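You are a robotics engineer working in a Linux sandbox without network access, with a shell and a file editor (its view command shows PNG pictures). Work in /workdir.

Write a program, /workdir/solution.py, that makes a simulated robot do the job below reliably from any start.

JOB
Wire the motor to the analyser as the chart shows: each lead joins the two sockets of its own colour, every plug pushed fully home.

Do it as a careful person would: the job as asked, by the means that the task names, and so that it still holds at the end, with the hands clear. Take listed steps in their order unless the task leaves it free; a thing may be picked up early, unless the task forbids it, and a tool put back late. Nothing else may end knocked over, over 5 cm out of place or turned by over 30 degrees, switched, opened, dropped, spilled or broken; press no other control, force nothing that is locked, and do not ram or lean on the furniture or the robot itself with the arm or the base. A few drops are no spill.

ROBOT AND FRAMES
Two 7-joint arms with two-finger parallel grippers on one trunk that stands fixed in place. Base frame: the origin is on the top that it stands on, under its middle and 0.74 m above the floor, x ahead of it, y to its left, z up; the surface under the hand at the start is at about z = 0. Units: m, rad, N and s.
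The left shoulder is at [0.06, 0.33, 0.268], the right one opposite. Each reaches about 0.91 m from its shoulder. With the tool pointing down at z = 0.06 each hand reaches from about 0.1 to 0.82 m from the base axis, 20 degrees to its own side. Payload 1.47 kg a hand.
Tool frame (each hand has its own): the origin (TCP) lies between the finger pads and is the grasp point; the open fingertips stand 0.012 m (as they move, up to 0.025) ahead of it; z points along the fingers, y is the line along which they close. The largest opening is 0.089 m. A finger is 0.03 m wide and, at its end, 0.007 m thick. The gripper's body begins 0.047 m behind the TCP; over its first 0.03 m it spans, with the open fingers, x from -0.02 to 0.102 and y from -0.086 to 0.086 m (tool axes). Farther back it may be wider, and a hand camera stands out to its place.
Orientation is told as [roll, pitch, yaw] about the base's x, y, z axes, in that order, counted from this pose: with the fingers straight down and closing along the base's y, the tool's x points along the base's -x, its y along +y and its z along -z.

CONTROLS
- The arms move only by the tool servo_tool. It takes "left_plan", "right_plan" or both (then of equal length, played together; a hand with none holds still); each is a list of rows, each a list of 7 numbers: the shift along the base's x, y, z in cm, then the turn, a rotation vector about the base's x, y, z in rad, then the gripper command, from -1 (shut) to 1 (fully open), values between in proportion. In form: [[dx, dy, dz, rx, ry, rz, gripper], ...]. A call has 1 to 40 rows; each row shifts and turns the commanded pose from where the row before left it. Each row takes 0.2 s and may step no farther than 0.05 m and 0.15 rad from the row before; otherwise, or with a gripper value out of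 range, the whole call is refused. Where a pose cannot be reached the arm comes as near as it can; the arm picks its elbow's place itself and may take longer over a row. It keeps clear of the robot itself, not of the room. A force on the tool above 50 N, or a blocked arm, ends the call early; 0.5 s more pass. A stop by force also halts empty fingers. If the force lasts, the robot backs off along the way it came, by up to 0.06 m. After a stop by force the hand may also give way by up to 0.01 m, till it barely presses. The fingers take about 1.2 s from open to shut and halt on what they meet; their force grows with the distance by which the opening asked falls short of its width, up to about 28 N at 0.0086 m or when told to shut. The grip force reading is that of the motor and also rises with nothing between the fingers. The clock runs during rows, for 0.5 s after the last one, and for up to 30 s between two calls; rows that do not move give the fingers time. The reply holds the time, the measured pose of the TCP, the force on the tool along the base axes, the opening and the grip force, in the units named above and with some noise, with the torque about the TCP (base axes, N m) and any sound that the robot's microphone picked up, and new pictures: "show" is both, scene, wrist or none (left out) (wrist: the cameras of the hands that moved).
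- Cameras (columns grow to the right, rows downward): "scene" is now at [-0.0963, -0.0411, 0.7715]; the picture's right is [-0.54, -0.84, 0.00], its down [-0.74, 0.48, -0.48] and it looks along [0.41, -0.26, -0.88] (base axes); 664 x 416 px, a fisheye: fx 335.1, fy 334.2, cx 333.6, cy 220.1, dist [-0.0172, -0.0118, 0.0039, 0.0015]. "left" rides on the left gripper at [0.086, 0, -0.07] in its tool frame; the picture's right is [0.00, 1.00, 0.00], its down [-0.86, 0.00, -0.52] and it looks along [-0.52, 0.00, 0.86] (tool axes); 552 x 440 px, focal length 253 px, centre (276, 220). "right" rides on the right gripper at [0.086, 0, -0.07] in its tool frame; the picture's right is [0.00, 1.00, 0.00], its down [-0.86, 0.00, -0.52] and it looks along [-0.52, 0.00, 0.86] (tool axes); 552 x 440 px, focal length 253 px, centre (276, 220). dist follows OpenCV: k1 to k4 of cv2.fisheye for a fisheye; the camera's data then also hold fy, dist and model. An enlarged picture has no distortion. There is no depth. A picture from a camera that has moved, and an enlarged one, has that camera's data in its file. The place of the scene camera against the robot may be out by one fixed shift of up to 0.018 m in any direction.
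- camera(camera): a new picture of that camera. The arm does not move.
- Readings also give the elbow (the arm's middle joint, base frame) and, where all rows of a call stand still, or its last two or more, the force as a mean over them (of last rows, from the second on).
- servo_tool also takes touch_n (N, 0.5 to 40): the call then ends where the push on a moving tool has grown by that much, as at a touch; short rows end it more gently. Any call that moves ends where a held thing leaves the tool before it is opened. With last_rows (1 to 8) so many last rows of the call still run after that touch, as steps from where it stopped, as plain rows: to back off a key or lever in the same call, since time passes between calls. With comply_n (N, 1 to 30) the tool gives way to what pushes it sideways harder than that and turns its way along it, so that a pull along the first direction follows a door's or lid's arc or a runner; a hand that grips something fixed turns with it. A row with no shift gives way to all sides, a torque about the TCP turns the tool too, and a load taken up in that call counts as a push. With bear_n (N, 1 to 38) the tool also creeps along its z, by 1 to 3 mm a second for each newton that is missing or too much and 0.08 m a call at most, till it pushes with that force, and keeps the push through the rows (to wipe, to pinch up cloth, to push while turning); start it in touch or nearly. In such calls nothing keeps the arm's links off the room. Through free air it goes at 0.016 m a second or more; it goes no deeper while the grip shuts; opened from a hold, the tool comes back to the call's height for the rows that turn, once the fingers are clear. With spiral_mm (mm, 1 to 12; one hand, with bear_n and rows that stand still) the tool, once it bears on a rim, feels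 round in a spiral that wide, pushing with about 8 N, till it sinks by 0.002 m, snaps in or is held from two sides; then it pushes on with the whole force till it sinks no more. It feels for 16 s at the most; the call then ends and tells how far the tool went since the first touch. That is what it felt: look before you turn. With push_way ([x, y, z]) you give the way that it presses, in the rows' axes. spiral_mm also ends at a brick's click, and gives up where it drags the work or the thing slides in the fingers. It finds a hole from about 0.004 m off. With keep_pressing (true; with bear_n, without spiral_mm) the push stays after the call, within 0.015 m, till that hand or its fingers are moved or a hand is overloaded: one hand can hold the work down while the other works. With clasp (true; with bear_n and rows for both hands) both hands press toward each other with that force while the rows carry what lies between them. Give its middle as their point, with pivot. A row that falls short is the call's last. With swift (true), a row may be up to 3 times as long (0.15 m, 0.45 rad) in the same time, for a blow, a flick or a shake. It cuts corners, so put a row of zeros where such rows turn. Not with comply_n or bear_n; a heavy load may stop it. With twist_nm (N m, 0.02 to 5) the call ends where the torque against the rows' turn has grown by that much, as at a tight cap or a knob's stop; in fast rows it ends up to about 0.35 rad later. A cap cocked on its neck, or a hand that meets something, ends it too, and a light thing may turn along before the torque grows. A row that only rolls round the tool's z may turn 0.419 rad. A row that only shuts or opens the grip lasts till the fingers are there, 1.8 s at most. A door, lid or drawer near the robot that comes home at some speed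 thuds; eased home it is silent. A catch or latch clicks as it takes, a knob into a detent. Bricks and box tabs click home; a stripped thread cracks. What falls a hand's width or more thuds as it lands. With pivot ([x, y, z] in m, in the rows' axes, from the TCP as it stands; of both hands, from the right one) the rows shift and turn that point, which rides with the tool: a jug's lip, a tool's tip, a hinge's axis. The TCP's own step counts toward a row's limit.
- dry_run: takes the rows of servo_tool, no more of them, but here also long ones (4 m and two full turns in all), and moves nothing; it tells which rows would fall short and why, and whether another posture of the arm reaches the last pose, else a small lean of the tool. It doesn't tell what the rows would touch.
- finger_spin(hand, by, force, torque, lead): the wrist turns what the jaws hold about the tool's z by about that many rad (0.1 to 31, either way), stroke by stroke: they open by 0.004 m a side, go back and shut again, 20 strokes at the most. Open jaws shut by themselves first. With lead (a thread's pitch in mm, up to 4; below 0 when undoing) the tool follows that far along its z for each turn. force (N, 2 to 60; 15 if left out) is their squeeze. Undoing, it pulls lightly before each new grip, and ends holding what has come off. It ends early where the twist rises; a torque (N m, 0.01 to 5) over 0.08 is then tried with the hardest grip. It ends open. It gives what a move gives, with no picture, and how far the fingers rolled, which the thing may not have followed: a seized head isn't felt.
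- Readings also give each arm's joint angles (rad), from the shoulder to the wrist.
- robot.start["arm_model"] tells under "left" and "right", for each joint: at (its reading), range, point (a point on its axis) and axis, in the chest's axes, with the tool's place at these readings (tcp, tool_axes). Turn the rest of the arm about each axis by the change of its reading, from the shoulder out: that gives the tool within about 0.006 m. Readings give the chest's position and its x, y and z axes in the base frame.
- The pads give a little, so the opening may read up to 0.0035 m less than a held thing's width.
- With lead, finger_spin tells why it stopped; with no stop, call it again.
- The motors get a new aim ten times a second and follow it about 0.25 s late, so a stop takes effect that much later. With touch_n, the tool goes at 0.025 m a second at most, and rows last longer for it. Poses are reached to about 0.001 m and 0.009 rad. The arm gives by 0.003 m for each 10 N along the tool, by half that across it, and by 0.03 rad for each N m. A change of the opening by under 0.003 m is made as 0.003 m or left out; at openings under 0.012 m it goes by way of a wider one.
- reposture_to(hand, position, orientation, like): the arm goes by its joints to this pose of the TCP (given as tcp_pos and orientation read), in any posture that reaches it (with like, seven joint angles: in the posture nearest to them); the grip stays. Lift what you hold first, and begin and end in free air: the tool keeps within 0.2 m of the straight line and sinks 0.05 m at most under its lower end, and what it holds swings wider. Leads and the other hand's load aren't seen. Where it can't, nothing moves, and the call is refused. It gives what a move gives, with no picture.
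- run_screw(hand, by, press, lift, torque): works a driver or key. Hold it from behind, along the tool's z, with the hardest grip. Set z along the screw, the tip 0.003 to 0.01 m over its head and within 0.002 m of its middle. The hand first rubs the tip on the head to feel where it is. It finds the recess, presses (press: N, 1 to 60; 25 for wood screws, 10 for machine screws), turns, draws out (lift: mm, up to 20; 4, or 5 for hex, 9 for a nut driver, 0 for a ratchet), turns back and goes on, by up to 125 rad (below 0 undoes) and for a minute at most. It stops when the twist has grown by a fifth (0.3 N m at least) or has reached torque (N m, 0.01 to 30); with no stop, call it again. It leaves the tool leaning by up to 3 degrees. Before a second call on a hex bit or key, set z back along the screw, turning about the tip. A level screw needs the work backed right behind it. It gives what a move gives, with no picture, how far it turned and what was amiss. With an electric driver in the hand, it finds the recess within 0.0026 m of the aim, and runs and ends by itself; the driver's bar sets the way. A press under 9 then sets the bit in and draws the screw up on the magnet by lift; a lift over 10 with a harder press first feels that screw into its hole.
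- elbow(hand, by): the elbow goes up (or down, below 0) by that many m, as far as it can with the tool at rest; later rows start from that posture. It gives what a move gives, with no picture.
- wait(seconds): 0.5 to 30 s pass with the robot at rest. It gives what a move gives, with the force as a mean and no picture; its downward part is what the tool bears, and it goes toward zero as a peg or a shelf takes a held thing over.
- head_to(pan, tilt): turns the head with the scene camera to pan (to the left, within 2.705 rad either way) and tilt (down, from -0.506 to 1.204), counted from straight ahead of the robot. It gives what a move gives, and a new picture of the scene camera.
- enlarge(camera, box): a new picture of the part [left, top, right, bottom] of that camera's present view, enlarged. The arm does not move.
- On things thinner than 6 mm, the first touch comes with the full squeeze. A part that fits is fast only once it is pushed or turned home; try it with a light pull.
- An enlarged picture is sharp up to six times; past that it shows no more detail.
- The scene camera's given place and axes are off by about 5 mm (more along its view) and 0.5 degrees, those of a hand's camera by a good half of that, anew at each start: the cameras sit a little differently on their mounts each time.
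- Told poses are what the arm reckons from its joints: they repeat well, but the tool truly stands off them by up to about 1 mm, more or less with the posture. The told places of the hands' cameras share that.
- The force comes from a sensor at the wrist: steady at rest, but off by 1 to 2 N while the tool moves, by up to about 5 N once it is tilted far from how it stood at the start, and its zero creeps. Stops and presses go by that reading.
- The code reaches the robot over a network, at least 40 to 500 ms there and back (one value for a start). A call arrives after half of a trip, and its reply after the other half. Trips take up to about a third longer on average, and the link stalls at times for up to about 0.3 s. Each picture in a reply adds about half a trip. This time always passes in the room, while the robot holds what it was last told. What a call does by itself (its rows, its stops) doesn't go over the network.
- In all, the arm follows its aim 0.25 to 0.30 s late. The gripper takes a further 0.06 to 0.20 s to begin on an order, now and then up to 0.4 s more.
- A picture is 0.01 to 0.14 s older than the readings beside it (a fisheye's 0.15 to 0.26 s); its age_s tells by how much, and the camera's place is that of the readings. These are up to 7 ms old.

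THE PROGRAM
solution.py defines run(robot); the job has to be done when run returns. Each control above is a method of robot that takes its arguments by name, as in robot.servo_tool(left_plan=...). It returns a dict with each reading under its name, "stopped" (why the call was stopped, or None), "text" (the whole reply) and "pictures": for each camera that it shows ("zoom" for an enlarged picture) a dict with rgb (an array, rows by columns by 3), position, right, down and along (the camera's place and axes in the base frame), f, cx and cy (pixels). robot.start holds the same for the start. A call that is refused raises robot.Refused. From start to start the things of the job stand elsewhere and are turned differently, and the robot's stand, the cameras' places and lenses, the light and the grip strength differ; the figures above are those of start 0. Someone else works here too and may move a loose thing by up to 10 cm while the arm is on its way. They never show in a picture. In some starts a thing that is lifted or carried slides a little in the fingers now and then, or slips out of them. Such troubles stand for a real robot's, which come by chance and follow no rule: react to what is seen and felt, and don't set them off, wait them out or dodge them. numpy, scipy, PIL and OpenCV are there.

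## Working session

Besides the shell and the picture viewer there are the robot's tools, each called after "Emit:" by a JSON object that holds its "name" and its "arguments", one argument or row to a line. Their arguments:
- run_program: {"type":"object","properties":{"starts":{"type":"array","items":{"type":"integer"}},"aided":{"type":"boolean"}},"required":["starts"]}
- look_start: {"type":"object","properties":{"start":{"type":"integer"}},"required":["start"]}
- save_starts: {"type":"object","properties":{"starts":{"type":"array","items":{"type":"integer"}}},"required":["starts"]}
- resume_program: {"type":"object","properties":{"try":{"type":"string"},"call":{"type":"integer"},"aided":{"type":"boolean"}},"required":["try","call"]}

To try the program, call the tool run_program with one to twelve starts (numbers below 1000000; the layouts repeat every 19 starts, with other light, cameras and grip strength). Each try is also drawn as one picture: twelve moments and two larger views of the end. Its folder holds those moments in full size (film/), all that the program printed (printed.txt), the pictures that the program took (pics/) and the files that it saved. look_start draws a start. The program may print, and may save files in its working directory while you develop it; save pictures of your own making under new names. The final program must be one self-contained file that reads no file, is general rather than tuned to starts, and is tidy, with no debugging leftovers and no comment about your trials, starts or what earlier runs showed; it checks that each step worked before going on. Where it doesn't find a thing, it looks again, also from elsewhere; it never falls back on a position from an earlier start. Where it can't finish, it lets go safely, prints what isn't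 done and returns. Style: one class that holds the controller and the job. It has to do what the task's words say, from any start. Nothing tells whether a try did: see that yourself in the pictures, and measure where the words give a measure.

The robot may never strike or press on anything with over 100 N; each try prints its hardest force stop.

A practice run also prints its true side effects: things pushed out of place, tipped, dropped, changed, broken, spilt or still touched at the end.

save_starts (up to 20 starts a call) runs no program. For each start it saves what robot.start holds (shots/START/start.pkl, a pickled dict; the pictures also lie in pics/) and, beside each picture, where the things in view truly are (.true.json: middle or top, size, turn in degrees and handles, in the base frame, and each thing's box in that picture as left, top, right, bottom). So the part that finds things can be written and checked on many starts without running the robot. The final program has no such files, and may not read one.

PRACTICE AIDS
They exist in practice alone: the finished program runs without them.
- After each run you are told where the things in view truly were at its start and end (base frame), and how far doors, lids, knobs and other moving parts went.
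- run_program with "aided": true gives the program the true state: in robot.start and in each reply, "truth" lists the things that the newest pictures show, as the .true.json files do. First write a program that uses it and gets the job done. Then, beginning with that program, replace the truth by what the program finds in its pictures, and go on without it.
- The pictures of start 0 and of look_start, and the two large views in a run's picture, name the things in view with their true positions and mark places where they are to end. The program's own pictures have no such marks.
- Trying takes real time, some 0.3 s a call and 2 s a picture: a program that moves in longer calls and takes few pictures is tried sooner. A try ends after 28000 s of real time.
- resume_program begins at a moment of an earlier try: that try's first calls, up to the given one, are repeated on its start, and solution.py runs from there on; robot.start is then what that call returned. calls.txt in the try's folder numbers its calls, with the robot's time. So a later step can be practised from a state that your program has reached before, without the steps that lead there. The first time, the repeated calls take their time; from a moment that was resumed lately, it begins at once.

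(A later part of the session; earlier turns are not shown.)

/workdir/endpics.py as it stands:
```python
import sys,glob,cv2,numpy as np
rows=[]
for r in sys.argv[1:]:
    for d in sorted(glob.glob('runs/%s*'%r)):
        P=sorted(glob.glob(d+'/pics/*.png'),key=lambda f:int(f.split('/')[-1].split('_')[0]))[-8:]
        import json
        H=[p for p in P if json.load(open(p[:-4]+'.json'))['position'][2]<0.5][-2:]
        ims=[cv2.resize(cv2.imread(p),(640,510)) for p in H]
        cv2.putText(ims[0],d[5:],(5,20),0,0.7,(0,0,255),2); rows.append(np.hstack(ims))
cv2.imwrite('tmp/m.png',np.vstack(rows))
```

View /workdir/tmp/m1.png

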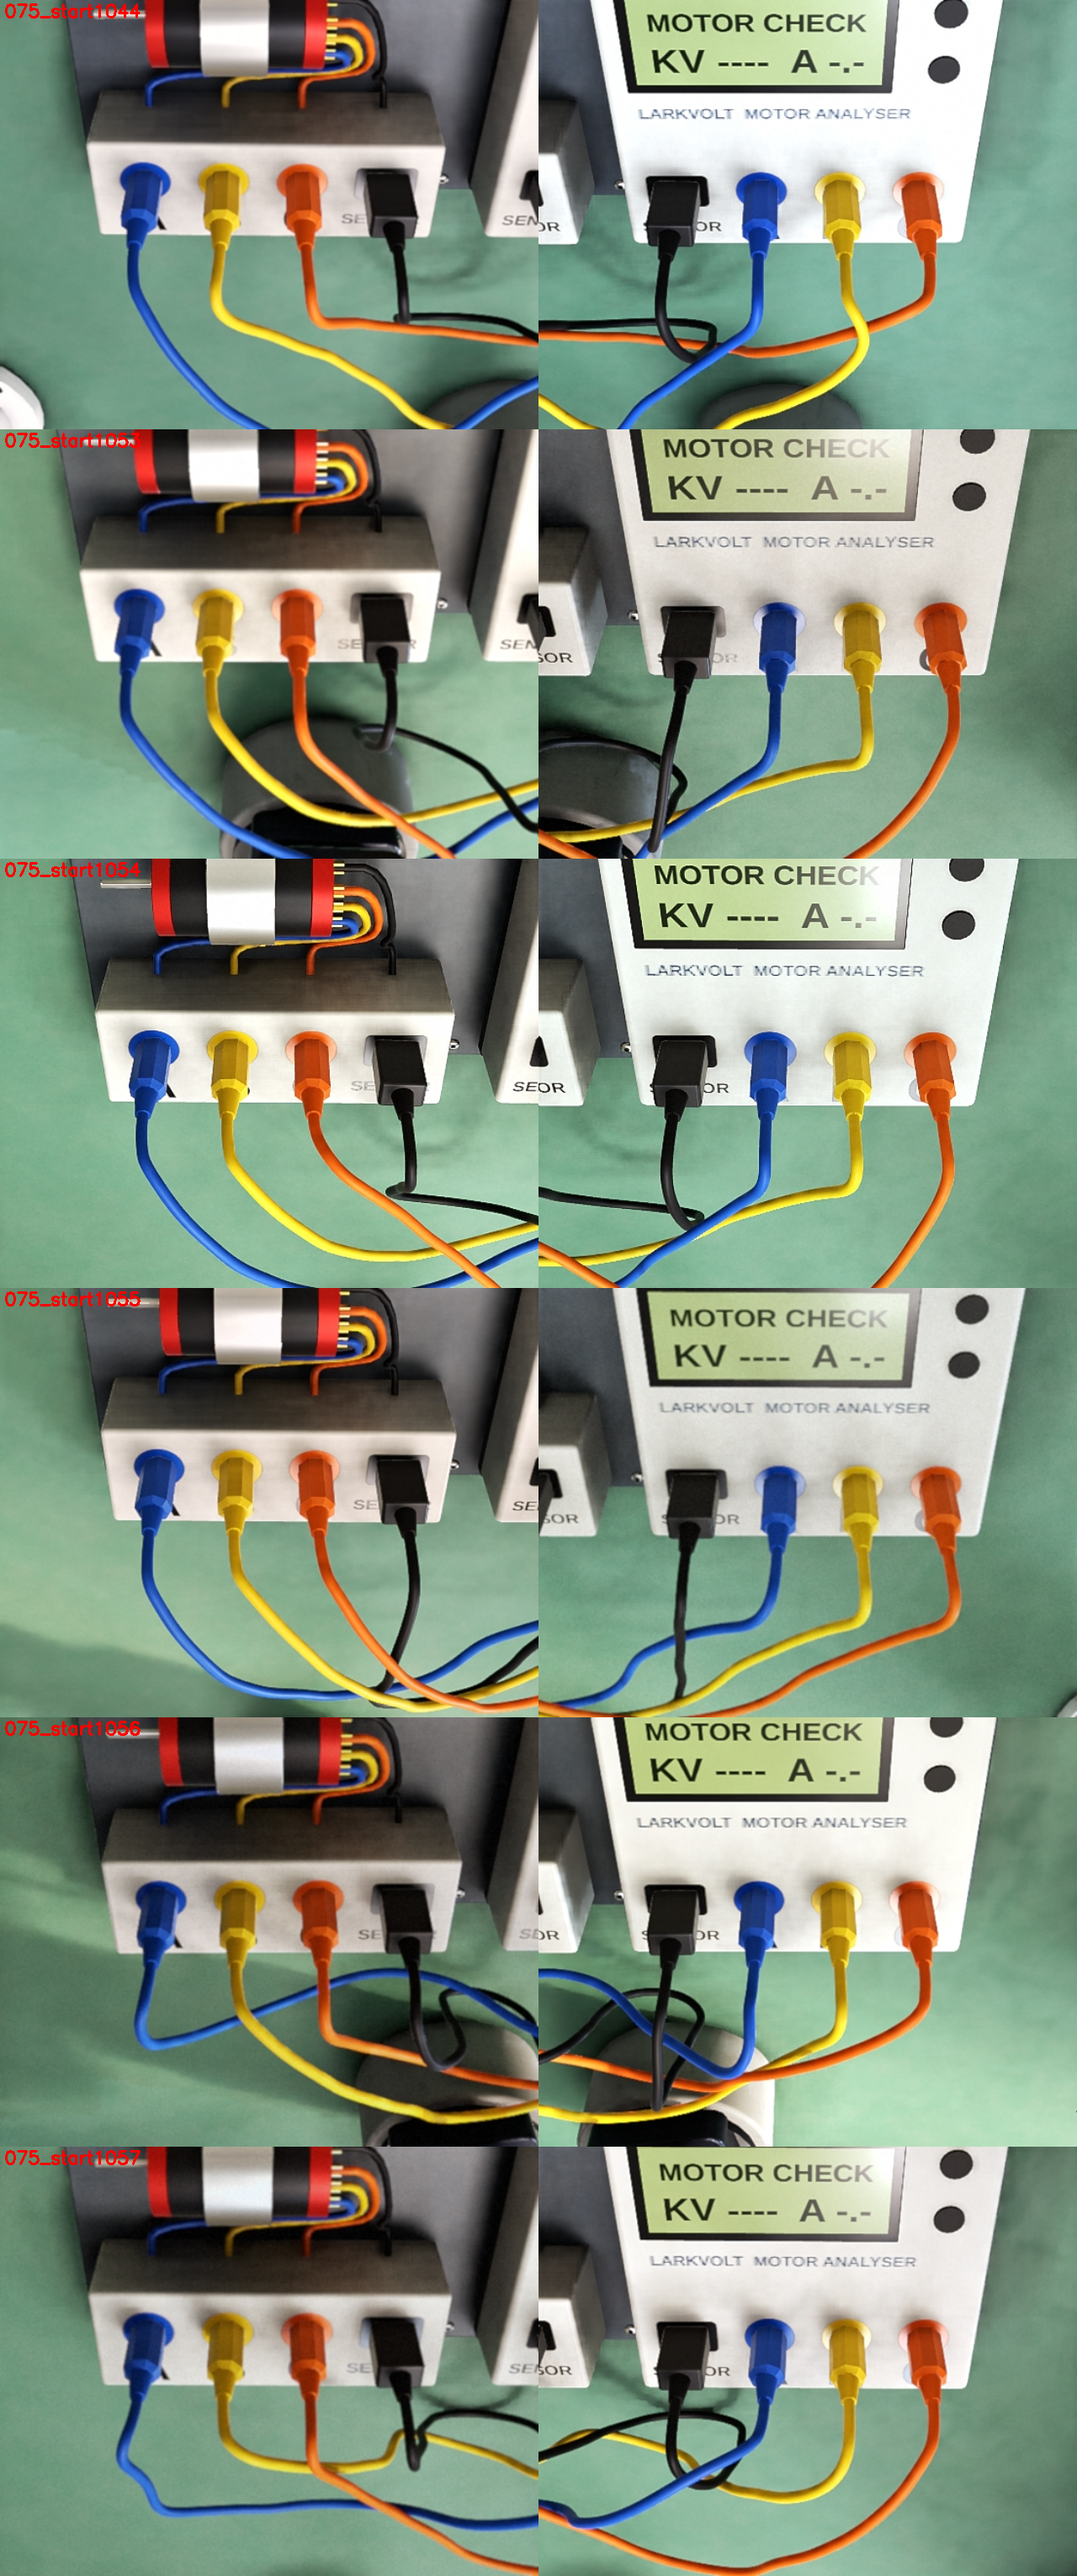

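View /workdir/tmp/m2.png

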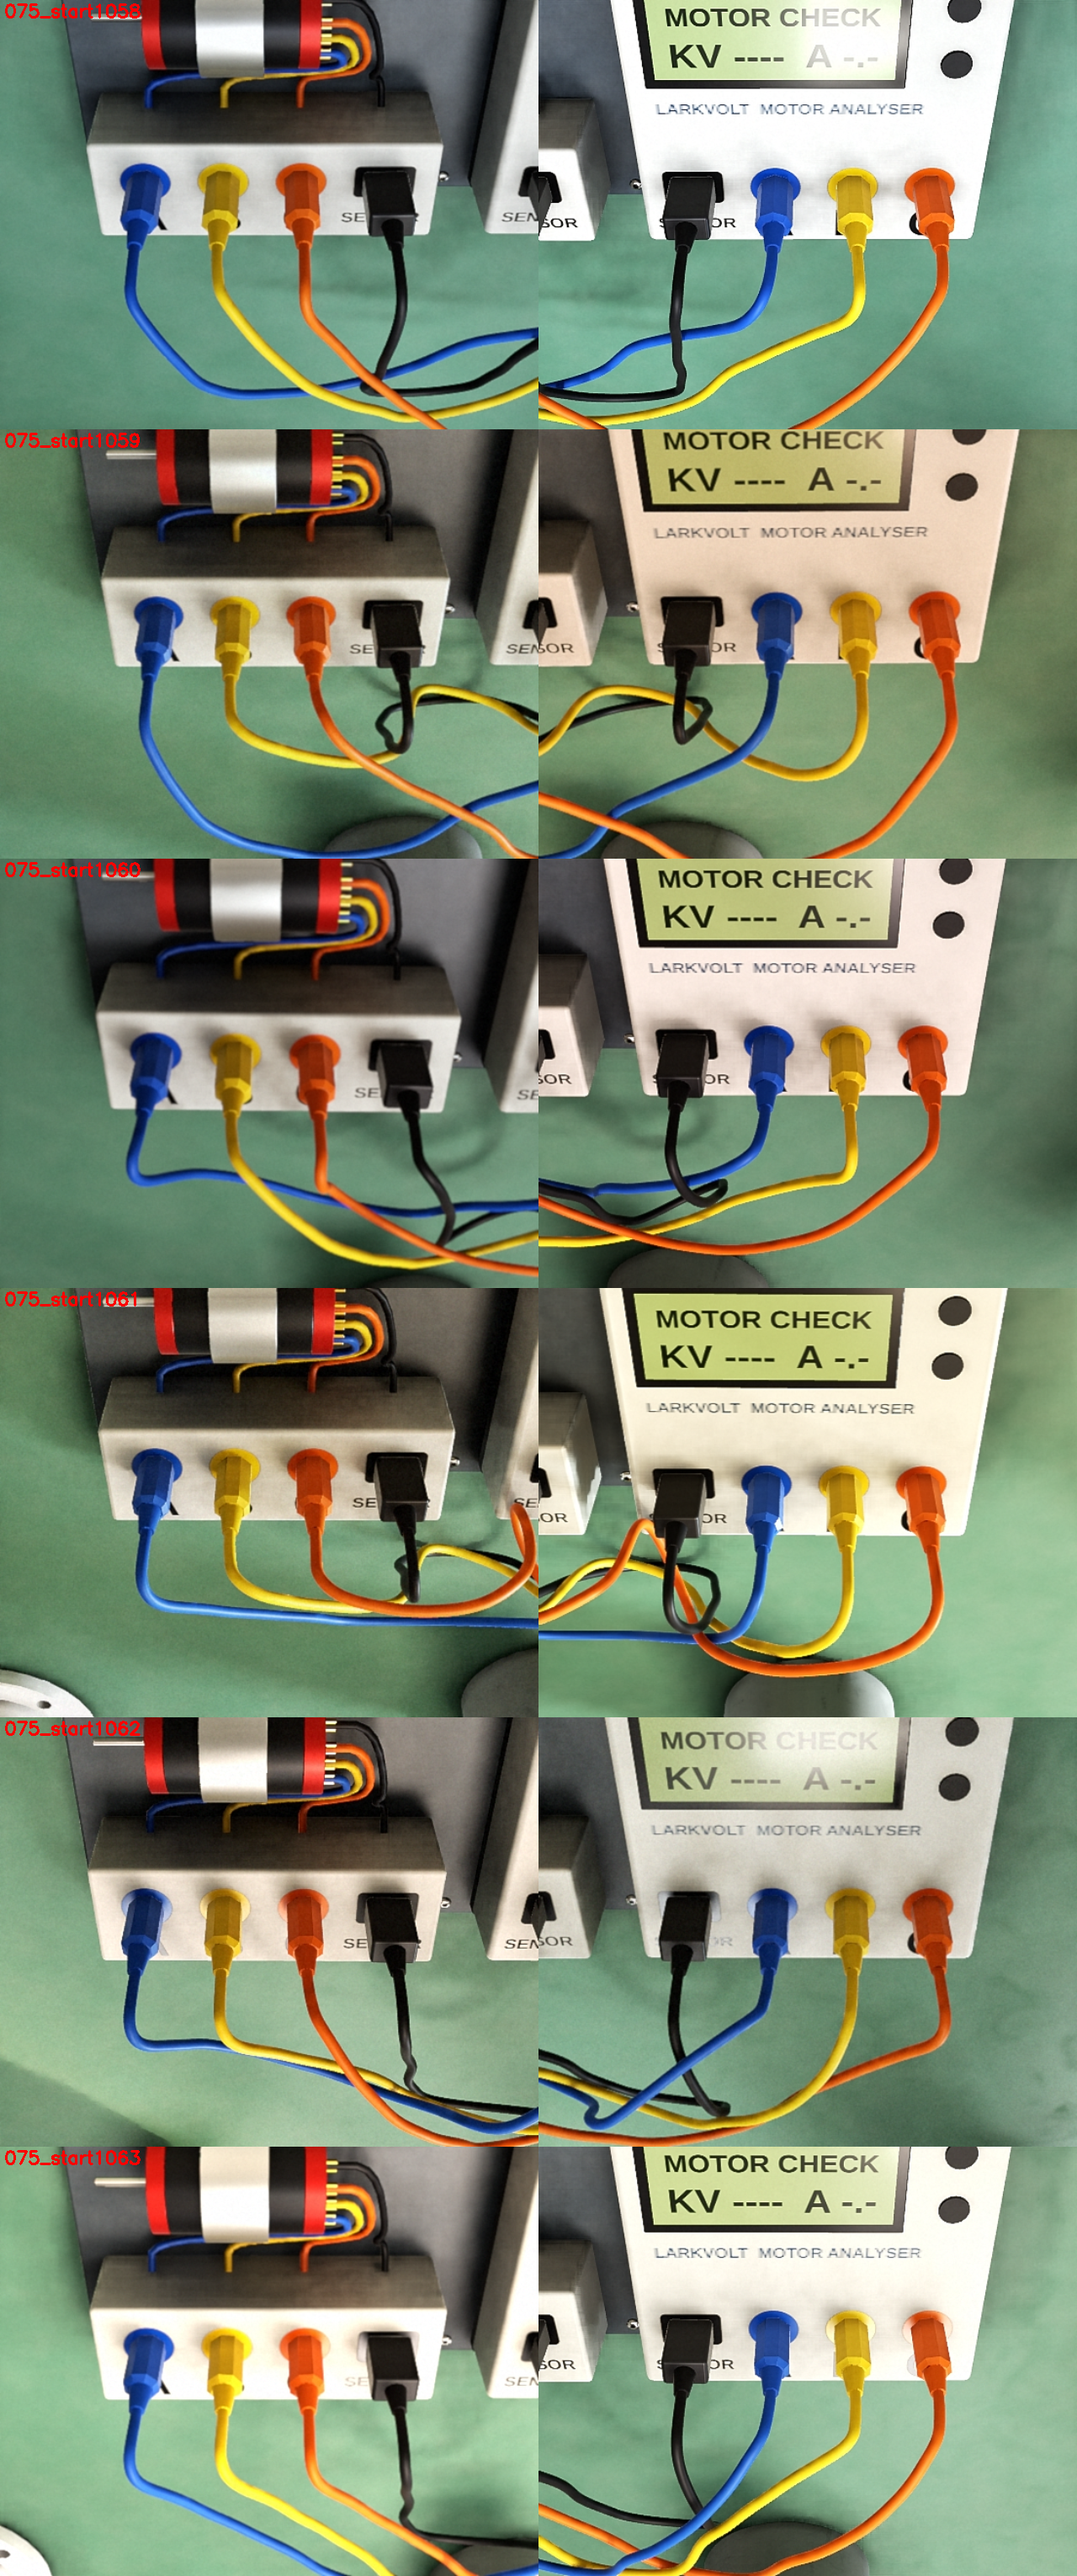

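Emit:
{"name": "run_program", "arguments": {
  "starts": [1064,1065,1066,1067,1068,1069,1070,1071,1072,1073,1074,1075]
}}

```text
start 1064: the program ran to its end; ended at 1858 s after 925 calls; force stops 0; side effects: none; picture: runs/076_start1064/film.png
truly, at the start (base frame, m): blue phase lead middle [0.315, -0.232, 0.004]; blue phase plug middle [0.255, -0.146, 0.006], turned 81.0 degrees; blue phase plug middle [0.248, -0.187, 0.006], turned 81.0 degrees; yellow phase lead middle [0.308, 0.246, 0.003]; yellow phase plug middle [0.211, 0.294, 0.006], turned 75.0 degrees; yellow phase plug middle [0.2, 0.253, 0.006], turned 75.0 degrees; orange phase lead middle [0.301, 0.138, 0.003]; orange phase plug middle [0.194, 0.155, 0.006], turned 92.0 degrees; orange phase plug middle [0.196, 0.113, 0.006], turned 92.0 degrees; sensor lead middle [0.254, -0.234, 0.003]; sensor plug middle [0.153, -0.196, 0.006], turned 102.0 degrees; sensor plug middle [0.161, -0.237, 0.006], turned 102.0 degrees; motor test rig middle [0.375, -0.053, 0.027], turned -91.0 degrees; wiring chart middle [0.613, -0.073, 0.133], turned -101.0 degrees
truly, at the end (base frame, m): blue phase lead middle [0.297, -0.003, 0.089]; blue phase plug middle [0.338, -0.116, 0.054], turned -92.0 degrees; blue phase plug middle [0.342, 0.072, 0.054], turned -126.0 degrees; yellow phase lead middle [0.285, -0.05, 0.1]; yellow phase plug middle [0.337, -0.146, 0.054], turned -118.0 degrees; yellow phase plug middle [0.341, 0.042, 0.054], turned -89.0 degrees; orange phase lead middle [0.286, -0.083, 0.101]; orange phase plug middle [0.337, -0.176, 0.054], turned -92.0 degrees; orange phase plug middle [0.34, 0.012, 0.054], turned -57.0 degrees; sensor lead middle [0.28, -0.026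, 0.09]; sensor plug middle [0.339, -0.084, 0.057], turned -91.0 degrees; sensor plug middle [0.34, -0.02, 0.057], turned -91.0 degrees; wiring chart middle [0.613, -0.073, 0.133], turned -101.0 degrees
setback: the arm's way is not free

start 1065: the program ran to its end; ended at 3859 s after 1721 calls; force stops 0; side effects: none; picture: runs/076_start1065/film.png
truly, at the start (base frame, m): blue phase lead middle [0.3, -0.241, 0.003]; blue phase plug middle [0.193, -0.224, 0.006], turned 92.0 degrees; yellow phase lead middle [0.217, 0.189, 0.008]; yellow phase plug middle [0.109, 0.165, 0.006], turned 123.0 degrees; yellow phase plug middle [0.132, 0.13, 0.006], turned 123.0 degrees; orange phase lead middle [0.308, 0.182, 0.003]; orange phase plug middle [0.206, 0.218, 0.006], turned 82.0 degrees; orange phase plug middle [0.2, 0.177, 0.006], turned 82.0 degrees; sensor lead middle [0.301, -0.387, 0.003]; sensor plug middle [0.204, -0.344, 0.006], turned 77.0 degrees; sensor plug middle [0.195, -0.385, 0.006], turned 77.0 degrees; wiring chart middle [0.56, -0.043, 0.133], turned -92.0 degrees; motor test rig middle [0.341, -0.043, 0.027], turned -89.0 degrees
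truly, at the end (base frame, m): blue phase lead middle [0.251, -0.015, 0.092]; blue phase plug middle [0.305, -0.107, 0.054], turned -94.0 degrees; blue phase plug middle [0.303, 0.08, 0.054], turned -44.0 degrees; yellow phase lead middle [0.257, -0.044, 0.075]; yellow phase plug middle [0.306, -0.137, 0.054], turned -121.0 degrees; yellow phase plug middle [0.304, 0.05, 0.054], turned -29.0 degrees; orange phase lead middle [0.256, -0.068, 0.076]; orange phase plug middle [0.306, -0.167, 0.054], turned -121.0 degrees; orange phase plug middle [0.304, 0.021, 0.054], turned -84.0 degrees; sensor lead middle [0.263, -0.023, 0.098]; sensor plug middle [0.304, -0.012, 0.056], turned 91.0 degrees; sensor plug middle [0.305, -0.075, 0.057], turned -89.0 degrees
setback: the arm's way is not free
setback: the arm's way is not free
setback: the black plug is caught askew
setback: the black plug is not seen hanging at the catching place
setback: the black plug is caught askew
setback: the black plug is caught askew
setback: the arm's way is not free
setback: the black plug is caught askew
setback: the black plug is not seen hanging at the catching place
setback: the black plug is not seen hanging at the catching place
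setback: the fingers have not shut squarely on the hanging black plug
setback: the black plug is not seen hanging at the catching place
setback: the arm's way is not free
setback: the arm's way is not free
setback: the black plug is not seen hanging at the catching place

start 1066: the program ran to its end; ended at 1689 s after 920 calls; force stops 0; side effects: none; picture: runs/076_start1066/film.png
truly, at the start (base frame, m): blue phase lead middle [0.403, -0.207, 0.003]; blue phase plug middle [0.295, -0.226, 0.006], turned 115.0 degrees; blue phase plug middle [0.312, -0.264, 0.006], turned 115.0 degrees; yellow phase lead middle [0.296, 0.229, 0.003]; yellow phase plug middle [0.191, 0.257, 0.006], turned 86.0 degrees; yellow phase plug middle [0.188, 0.215, 0.006], turned 86.0 degrees; orange phase lead middle [0.28, 0.147, 0.003]; orange phase plug middle [0.175, 0.139, 0.006], turned 99.0 degrees; orange phase plug middle [0.182, 0.098, 0.006], turned 99.0 degrees; sensor lead middle [0.45, -0.344, 0.003]; sensor plug middle [0.357, -0.356, 0.006], turned 125.0 degrees; sensor plug middle [0.381, -0.39, 0.006], turned 125.0 degrees; wiring chart middle [0.595, -0.127, 0.133], turned -90.0 degrees; motor test rig middle [0.346, -0.025, 0.027], turned -81.0 degrees
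truly, at the end (base frame, m): blue phase lead middle [0.254, -0.007, 0.101]; blue phase plug middle [0.321, -0.094, 0.054], turned -125.0 degrees; blue phase plug middle [0.292, 0.092, 0.054], turned -80.0 degrees; yellow phase lead middle [0.258, -0.039, 0.096]; yellow phase plug middle [0.325, -0.124, 0.054], turned -104.0 degrees; yellow phase plug middle [0.296, 0.062, 0.054], turned -78.0 degrees; orange phase lead middle [0.264, -0.072, 0.098]; orange phase plug middle [0.33, -0.153, 0.054], turned -81.0 degrees; orange phase plug middle [0.301, 0.032, 0.054], turned -35.0 degrees; sensor lead middle [0.269, -0.051, 0.093]; sensor plug middle [0.316, -0.063, 0.057], turned -80.0 degrees; sensor plug middle [0.306, 0.001, 0.057], turned -81.0 degrees; wiring chart middle [0.595, -0.127, 0.133], turned -90.0 degrees

start 1067: the program ran to its end; ended at 1932 s after 1015 calls; force stops 0; side effects: none; picture: runs/076_start1067/film.png
truly, at the start (base frame, m): blue phase lead middle [0.409, -0.27, 0.003]; blue phase plug middle [0.317, -0.213, 0.006], turned 69.0 degrees; blue phase plug middle [0.302, -0.252, 0.006], turned 69.0 degrees; yellow phase lead middle [0.446, 0.405, 0.003]; yellow phase plug middle [0.338, 0.412, 0.006], turned 98.0 degrees; yellow phase plug middle [0.344, 0.37, 0.006], turned 98.0 degrees; orange phase lead middle [0.383, 0.21, 0.02]; orange phase plug middle [0.346, 0.253, 0.006], turned 56.0 degrees; orange phase plug middle [0.323, 0.218, 0.006], turned 56.0 degrees; sensor lead middle [0.36, -0.365, 0.003]; sensor plug middle [0.275, -0.301, 0.006], turned 64.0 degrees; sensor plug middle [0.257, -0.339, 0.006], turned 64.0 degrees; wiring chart middle [0.531, 0.077, 0.133], turned -88.0 degrees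; motor test rig middle [0.25, 0.013, 0.027], turned -91.0 degrees
truly, at the end (base frame, m): blue phase lead middle [0.163, 0.044, 0.075]; blue phase plug middle [0.214, -0.05, 0.054], turned -128.0 degrees; blue phase plug middle [0.216, 0.138, 0.054], turned -86.0 degrees; yellow phase lead middle [0.166, 0.01, 0.076]; yellow phase plug middle [0.213, -0.08, 0.054], turned -97.0 degrees; yellow phase plug middle [0.215, 0.108, 0.054], turned -37.0 degrees; orange phase lead middle [0.192, -0.022, 0.094]; orange phase plug middle [0.213, -0.11, 0.054], turned -93.0 degrees; orange phase plug middle [0.215, 0.078, 0.054], turned 3.0 degrees; sensor lead middle [0.159, 0.009, 0.063]; sensor plug middle [0.214, -0.018, 0.057], turned -91.0 degrees; sensor plug middle [0.215, 0.046, 0.057], turned -91.0 degrees; wiring chart middle [0.531, 0.077, 0.133], turned -88.0 degrees
setback: the orange plug is not seen hanging at the catching place
setback: the orange plug is caught askew

start 1068: the program ran to its end; ended at 2033 s after 1007 calls; force stops 0; side effects: none; picture: runs/076_start1068/film.png
truly, at the start (base frame, m): blue phase lead middle [0.281, -0.201, 0.003]; blue phase plug middle [0.182, -0.167, 0.006], turned 118.0 degrees; blue phase plug middle [0.202, -0.204, 0.006], turned 118.0 degrees; yellow phase lead middle [0.276, 0.276, 0.003]; yellow phase plug middle [0.169, 0.26, 0.006], turned 109.0 degrees; yellow phase plug middle [0.183, 0.221, 0.006], turned 109.0 degrees; orange phase lead middle [0.375, 0.183, 0.003]; orange phase plug middle [0.268, 0.198, 0.006], turned 93.0 degrees; orange phase plug middle [0.27, 0.156, 0.006], turned 93.0 degrees; sensor lead middle [0.367, -0.327, 0.003]; sensor plug middle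 [0.268, -0.288, 0.006], turned 80.0 degrees; sensor plug middle [0.261, -0.33, 0.006], turned 80.0 degrees; motor test rig middle [0.359, -0.044, 0.027], turned -73.0 degrees; wiring chart middle [0.63, -0.022, 0.133], turned -102.0 degrees
truly, at the end (base frame, m): blue phase lead middle [0.275, -0.038, 0.084]; blue phase plug middle [0.343, -0.116, 0.054], turned -76.0 degrees; blue phase plug middle [0.288, 0.064, 0.054], turned 20.0 degrees; yellow phase lead middle [0.272, -0.066, 0.089]; yellow phase plug middle [0.352, -0.144, 0.054], turned -119.0 degrees; yellow phase plug middle [0.297, 0.035, 0.054], turned -69.0 degrees; orange phase lead middle [0.284, -0.101, 0.091]; orange phase plug middle [0.361, -0.173, 0.054], turned -74.0 degrees; orange phase plug middle [0.305, 0.006, 0.054], turned -31.0 degrees; sensor lead middle [0.272, -0.078, 0.065]; sensor plug middle [0.334, -0.085, 0.057], turned -73.0 degrees; sensor plug middle [0.315, -0.024, 0.057], turned -74.0 degrees
setback: the blue plug is not seen in the fingers

start 1069: the program ran to its end; ended at 1717 s after 921 calls; force stops 0; side effects: none; picture: runs/076_start1069/film.png
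truly, at the start (base frame, m): blue phase lead middle [0.269, -0.145, 0.003]; blue phase plug middle [0.179, -0.082, 0.006], turned 79.0 degrees; blue phase plug middle [0.171, -0.123, 0.006], turned 79.0 degrees; yellow phase lead middle [0.246, 0.243, 0.003]; yellow phase plug middle [0.159, 0.242, 0.006], turned 71.0 degrees; yellow phase plug middle [0.145, 0.203, 0.006], turned 71.0 degrees; orange phase lead middle [0.404, 0.248, 0.003]; orange phase plug middle [0.321, 0.277, 0.006], turned 78.0 degrees; orange phase plug middle [0.312, 0.236, 0.006], turned 78.0 degrees; sensor lead middle [0.347, -0.315, 0.003]; sensor plug middle [0.249, -0.275, 0.006], turned 79.0 degrees; sensor plug middle [0.241, -0.316, 0.006], turned 79.0 degrees; wiring chart middle [0.575, 0.079, 0.133], turned -81.0 degrees; motor test rig middle [0.323, 0.036, 0.027], turned -94.0 degrees
truly, at the end (base frame, m): blue phase lead middle [0.24, 0.079, 0.094]; blue phase plug middle [0.283, -0.025, 0.054], turned -109.0 degrees; blue phase plug middle [0.296, 0.162, 0.054], turned -91.0 degrees; yellow phase lead middle [0.294, 0.045, 0.076]; yellow phase plug middle [0.28, -0.055, 0.054], turned 96.0 degrees; yellow phase plug middle [0.294, 0.132, 0.054], turned 92.0 degrees; orange phase lead middle [0.236, 0.024, 0.089]; orange phase plug middle [0.278, -0.085, 0.054], turned 167.0 degrees; orange phase plug middle [0.292, 0.102, 0.054], turned -47.0 degrees; sensor lead middle [0.225, 0.037, 0.075]; sensor plug middle [0.285, 0.006, 0.057], turned -95.0 degrees; sensor plug middle [0.29, 0.07, 0.057], turned -96.0 degrees; wiring chart middle [0.575, 0.079, 0.133], turned -81.0 degrees

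start 1070: the program ran to its end; ended at 1597 s after 873 calls; force stops 0; side effects: none; picture: runs/076_start1070/film.png
truly, at the start (base frame, m): blue phase lead middle [0.42, -0.341, 0.003]; blue phase plug middle [0.318, -0.306, 0.006], turned 82.0 degrees; blue phase plug middle [0.312, -0.347, 0.006], turned 82.0 degrees; yellow phase lead middle [0.223, 0.254, 0.003]; yellow phase plug middle [0.115, 0.243, 0.006], turned 107.0 degrees; yellow phase plug middle [0.127, 0.203, 0.006], turned 107.0 degrees; orange phase lead middle [0.306, 0.197, 0.003]; orange phase plug middle [0.205, 0.158, 0.006], turned 122.0 degrees; orange phase plug middle [0.228, 0.122, 0.006], turned 122.0 degrees; sensor lead middle [0.306, -0.408, 0.003]; sensor plug middle [0.203, -0.383, 0.006], turned 88.0 degrees; wiring chart middle [0.552, -0.034, 0.133], turned -91.0 degrees; motor test rig middle [0.254, -0.077, 0.027], turned -91.0 degrees
truly, at the end (base frame, m): blue phase lead middle [0.168, -0.042, 0.081]; blue phase plug middle [0.217, -0.141, 0.054], turned -130.0 degrees; yellow phase lead middle [0.181, -0.083, 0.074]; yellow phase plug middle [0.219, 0.017, 0.054], turned -15.0 degrees; yellow phase plug middle [0.217, -0.171, 0.054], turned -50.0 degrees; orange phase lead middle [0.165, -0.102, 0.09]; orange phase plug middle [0.217, -0.201, 0.054], turned -135.0 degrees; orange phase plug middle [0.219, -0.013, 0.054], turned -89.0 degrees; sensor lead middle [0.17, -0.09, 0.057]; sensor plug middle [0.218, -0.109, 0.057], turned -90.0 degrees; sensor plug middle [0.218, -0.045, 0.057], turned -91.0 degrees

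start 1071: the program ran to its end; ended at 1898 s after 888 calls; force stops 0; side effects: none; picture: runs/076_start1071/film.png
truly, at the start (base frame, m): blue phase lead middle [0.141, -0.133, 0.025]; blue phase plug middle [0.041, -0.123, 0.006], turned 97.0 degrees; blue phase plug middle [0.045, -0.165, 0.006], turned 96.0 degrees; yellow phase lead middle [0.327, 0.391, 0.003]; yellow phase plug middle [0.22, 0.377, 0.006], turned 109.0 degrees; yellow phase plug middle [0.234, 0.337, 0.006], turned 109.0 degrees; orange phase lead middle [0.242, 0.221, 0.003]; orange phase plug middle [0.138, 0.253, 0.006], turned 84.0 degrees; orange phase plug middle [0.134, 0.211, 0.006], turned 84.0 degrees; sensor lead middle [0.317, -0.231, 0.003]; sensor plug middle [0.218, -0.269, 0.006], turned 122.0 degrees; sensor plug middle [0.24, -0.304, 0.006], turned 122.0 degrees; wiring chart middle [0.519, -0.085, 0.133], turned -79.0 degrees; motor test rig middle [0.214, 0.002, 0.027], turned -78.0 degrees
truly, at the end (base frame, m): blue phase lead middle [0.125, 0.02, 0.077]; blue phase plug middle [0.192, -0.068, 0.054], turned -169.0 degrees; yellow phase lead middle [0.132, -0.021, 0.08]; yellow phase plug middle [0.199, -0.098, 0.054], turned -81.0 degrees; yellow phase plug middle [0.159, 0.086, 0.054], turned -9.0 degrees; orange phase lead middle [0.132, -0.047, 0.098]; orange phase plug middle [0.205, -0.127, 0.054], turned -79.0 degrees; orange phase plug middle [0.165, 0.057, 0.054], turned -77.0 degrees; sensor lead middle [0.128, -0.013, 0.074]; sensor plug middle [0.186, -0.038, 0.057], turned -80.0 degrees; sensor plug middle [0.172, 0.025, 0.057], turned -77.0 degrees; wiring chart middle [0.519, -0.085, 0.133], turned -79.0 degrees
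setback: stopped in row 3 (left hand): the held thing left the tool; the commanded pose is now the measured one

start 1072: the program ran to its end; ended at 1986 s after 1078 calls; force stops 0; side effects: none; picture: runs/076_start1072/film.png
truly, at the start (base frame, m): blue phase lead middle [0.286, -0.238, 0.003]; blue phase plug middle [0.178, -0.24, 0.006], turned 102.0 degrees; blue phase plug middle [0.187, -0.281, 0.006], turned 102.0 degrees; yellow phase lead middle [0.405, 0.237, 0.003]; yellow phase plug middle [0.31, 0.288, 0.006], turned 72.0 degrees; yellow phase plug middle [0.297, 0.248, 0.006], turned 72.0 degrees; orange phase lead middle [0.273, 0.161, 0.003]; orange phase plug middle [0.171, 0.198, 0.006], turned 81.0 degrees; orange phase plug middle [0.165, 0.156, 0.006], turned 81.0 degrees; sensor lead middle [0.328, -0.337, 0.003]; sensor plug middle [0.219, -0.331, 0.006], turned 110.0 degrees; sensor plug middle [0.233, -0.37, 0.006], turned 110.0 degrees; wiring chart middle [0.479, -0.104, 0.133], turned -89.0 degrees; motor test rig middle [0.201, -0.036, 0.027], turned -86.0 degrees
truly, at the end (base frame, m): blue phase lead middle [0.109, -0.014, 0.095]; blue phase plug middle [0.17, -0.103, 0.054], turned -87.0 degrees; blue phase plug middle [0.157, 0.085, 0.054], turned -61.0 degrees; yellow phase lead middle [0.114, -0.044, 0.087]; yellow phase plug middle [0.172, -0.133, 0.054], turned -90.0 degrees; yellow phase plug middle [0.159, 0.055, 0.054], turned -37.0 degrees; orange phase lead middle [0.113, -0.072, 0.1]; orange phase plug middle [0.174, -0.162, 0.054], turned -86.0 degrees; orange phase plug middle [0.161, 0.025, 0.054], turned -85.0 degrees; sensor lead middle [0.114, -0.039, 0.071]; sensor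 plug middle [0.168, -0.071, 0.057], turned -86.0 degrees; sensor plug middle [0.163, -0.007, 0.057], turned -84.0 degrees; wiring chart middle [0.479, -0.104, 0.133], turned -89.0 degrees
setback: the black plug does not go home

start 1073: the program ran to its end; ended at 1755 s after 882 calls; force stops 0; side effects: none; picture: runs/076_start1073/film.png
truly, at the start (base frame, m): blue phase lead middle [0.393, -0.293, 0.003]; blue phase plug middle [0.315, -0.218, 0.006], turned 57.0 degrees; blue phase plug middle [0.293, -0.254, 0.006], turned 57.0 degrees; yellow phase lead middle [0.438, 0.296, 0.003]; yellow phase plug middle [0.333, 0.322, 0.006], turned 88.0 degrees; yellow phase plug middle [0.331, 0.28, 0.006], turned 88.0 degrees; orange phase lead middle [0.366, 0.166, 0.003]; orange phase plug middle [0.281, 0.204, 0.006], turned 53.0 degrees; orange phase plug middle [0.255, 0.17, 0.006], turned 53.0 degrees; sensor lead middle [0.27, -0.328, 0.003]; sensor plug middle [0.188, -0.262, 0.006], turned 62.0 degrees; sensor plug middle [0.168, -0.299, 0.006], turned 62.0 degrees; motor test rig middle [0.372, -0.007, 0.027], turned -91.0 degrees; wiring chart middle [0.604, -0.08, 0.133], turned -99.0 degrees
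truly, at the end (base frame, m): blue phase lead middle [0.284, 0.027, 0.091]; blue phase plug middle [0.335, -0.071, 0.054], turned -136.0 degrees; blue phase plug middle [0.338, 0.117, 0.054], turned -87.0 degrees; yellow phase lead middle [0.284, -0.008, 0.089]; yellow phase plug middle [0.335, -0.101, 0.054], turned -95.0 degrees; yellow phase plug middle [0.337, 0.088, 0.054], turned -41.0 degrees; orange phase lead middle [0.282, -0.046, 0.103]; orange phase plug middle [0.334, -0.13, 0.054], turned -72.0 degrees; orange phase plug middle [0.337, 0.058, 0.054], turned -90.0 degrees; sensor lead middle [0.276, -0.01, 0.072]; sensor plug middle [0.336, -0.039, 0.057], turned -91.0 degrees; sensor plug middle [0.337, 0.025, 0.057], turned -92.0 degrees; wiring chart middle [0.604, -0.08, 0.133], turned -99.0 degrees

start 1074: the program ran to its end; ended at 1647 s after 866 calls; force stops 0; side effects: none; picture: runs/076_start1074/film.png
truly, at the start (base frame, m): blue phase lead middle [0.273, -0.223, 0.005]; blue phase plug middle [0.17, -0.184, 0.006], turned 87.0 degrees; blue phase plug middle [0.168, -0.226, 0.006], turned 87.0 degrees; yellow phase lead middle [0.364, 0.288, 0.003]; yellow phase plug middle [0.26, 0.317, 0.006], turned 85.0 degrees; yellow phase plug middle [0.256, 0.275, 0.006], turned 85.0 degrees; orange phase lead middle [0.291, 0.161, 0.003]; orange phase plug middle [0.184, 0.143, 0.006], turned 110.0 degrees; orange phase plug middle [0.199, 0.104, 0.006], turned 110.0 degrees; sensor lead middle [0.323, -0.251, 0.003]; sensor plug middle [0.218, -0.266, 0.006], turned 109.0 degrees; sensor plug middle [0.232, -0.305, 0.006], turned 109.0 degrees; motor test rig middle [0.335, -0.047, 0.027], turned -91.0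 degrees; wiring chart middle [0.619, 0.051, 0.133], turned -93.0 degrees
truly, at the end (base frame, m): blue phase lead middle [0.247, -0.012, 0.085]; blue phase plug middle [0.298, -0.111, 0.054], turned -95.0 degrees; yellow phase lead middle [0.247, -0.05, 0.086]; yellow phase plug middle [0.298, -0.141, 0.054], turned -94.0 degrees; yellow phase plug middle [0.3, 0.047, 0.054], turned -45.0 degrees; orange phase lead middle [0.245, -0.073, 0.102]; orange phase plug middle [0.297, -0.171, 0.054], turned -132.0 degrees; orange phase plug middle [0.3, 0.017, 0.054], turned -88.0 degrees; sensor lead middle [0.236, -0.041, 0.08]; sensor plug middle [0.298, -0.079, 0.057], turned -89.0 degrees; sensor plug middle [0.299, -0.015, 0.057], turned -89.0 degrees

start 1075: the program ran to its end; ended at 1652 s after 919 calls; force stops 0; side effects: none; picture: runs/076_start1075/film.png
truly, at the start (base frame, m): blue phase lead middle [0.378, -0.234, 0.042]; blue phase plug middle [0.302, -0.218, 0.006], turned 86.0 degrees; blue phase plug middle [0.3, -0.26, 0.006], turned 86.0 degrees; yellow phase lead middle [0.331, 0.351, 0.003]; yellow phase plug middle [0.23, 0.311, 0.006], turned 122.0 degrees; yellow phase plug middle [0.252, 0.276, 0.006], turned 122.0 degrees; orange phase lead middle [0.237, 0.238, 0.003]; orange phase plug middle [0.129, 0.23, 0.006], turned 105.0 degrees; orange phase plug middle [0.14, 0.189, 0.006], turned 105.0 degrees; sensor lead middle [0.296, -0.317, 0.003]; sensor plug middle [0.2, -0.361, 0.006], turned 125.0 degrees; sensor plug middle [0.224, -0.395, 0.006], turned 125.0 degrees; wiring chart middle [0.497, -0.076, 0.133], turned -98.0 degrees; motor test rig middle [0.208, -0.027, 0.027], turned -102.0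 degrees
truly, at the end (base frame, m): blue phase lead middle [0.156, 0.007, 0.093]; blue phase plug middle [0.16, -0.083, 0.054], turned 28.0 degrees; blue phase plug middle [0.198, 0.101, 0.054], turned -137.0 degrees; yellow phase lead middle [0.122, -0.012, 0.083]; yellow phase plug middle [0.154, -0.112, 0.054], turned -104.0 degrees; yellow phase plug middle [0.192, 0.072, 0.054], turned -58.0 degrees; orange phase lead middle [0.118, -0.033, 0.083]; orange phase plug middle [0.148, -0.142, 0.054], turned -148.0 degrees; orange phase plug middle [0.186, 0.042, 0.054], turned -98.0 degrees; sensor lead middle [0.123, -0.011, 0.081]; sensor plug middle [0.167, -0.051, 0.057], turned -104.0 degrees; sensor plug middle [0.18, 0.011, 0.057], turned -101.0 degrees; wiring chart middle [0.497, -0.076, 0.133], turned -98.0 degrees
```

```bash
cd /workdir; python3 endpics.py 076_start1065 076_start1070 076_start1071 076_start1074 076_start1072 076_start1069; cp tmp/m.png tmp/m1.png; python3 endpics.py 076_start1064 076_start1066 076_start1067 076_start1068 076_start1073 076_start1075; cp tmp/m.png tmp/m2.png
```

```text
(no output)
```

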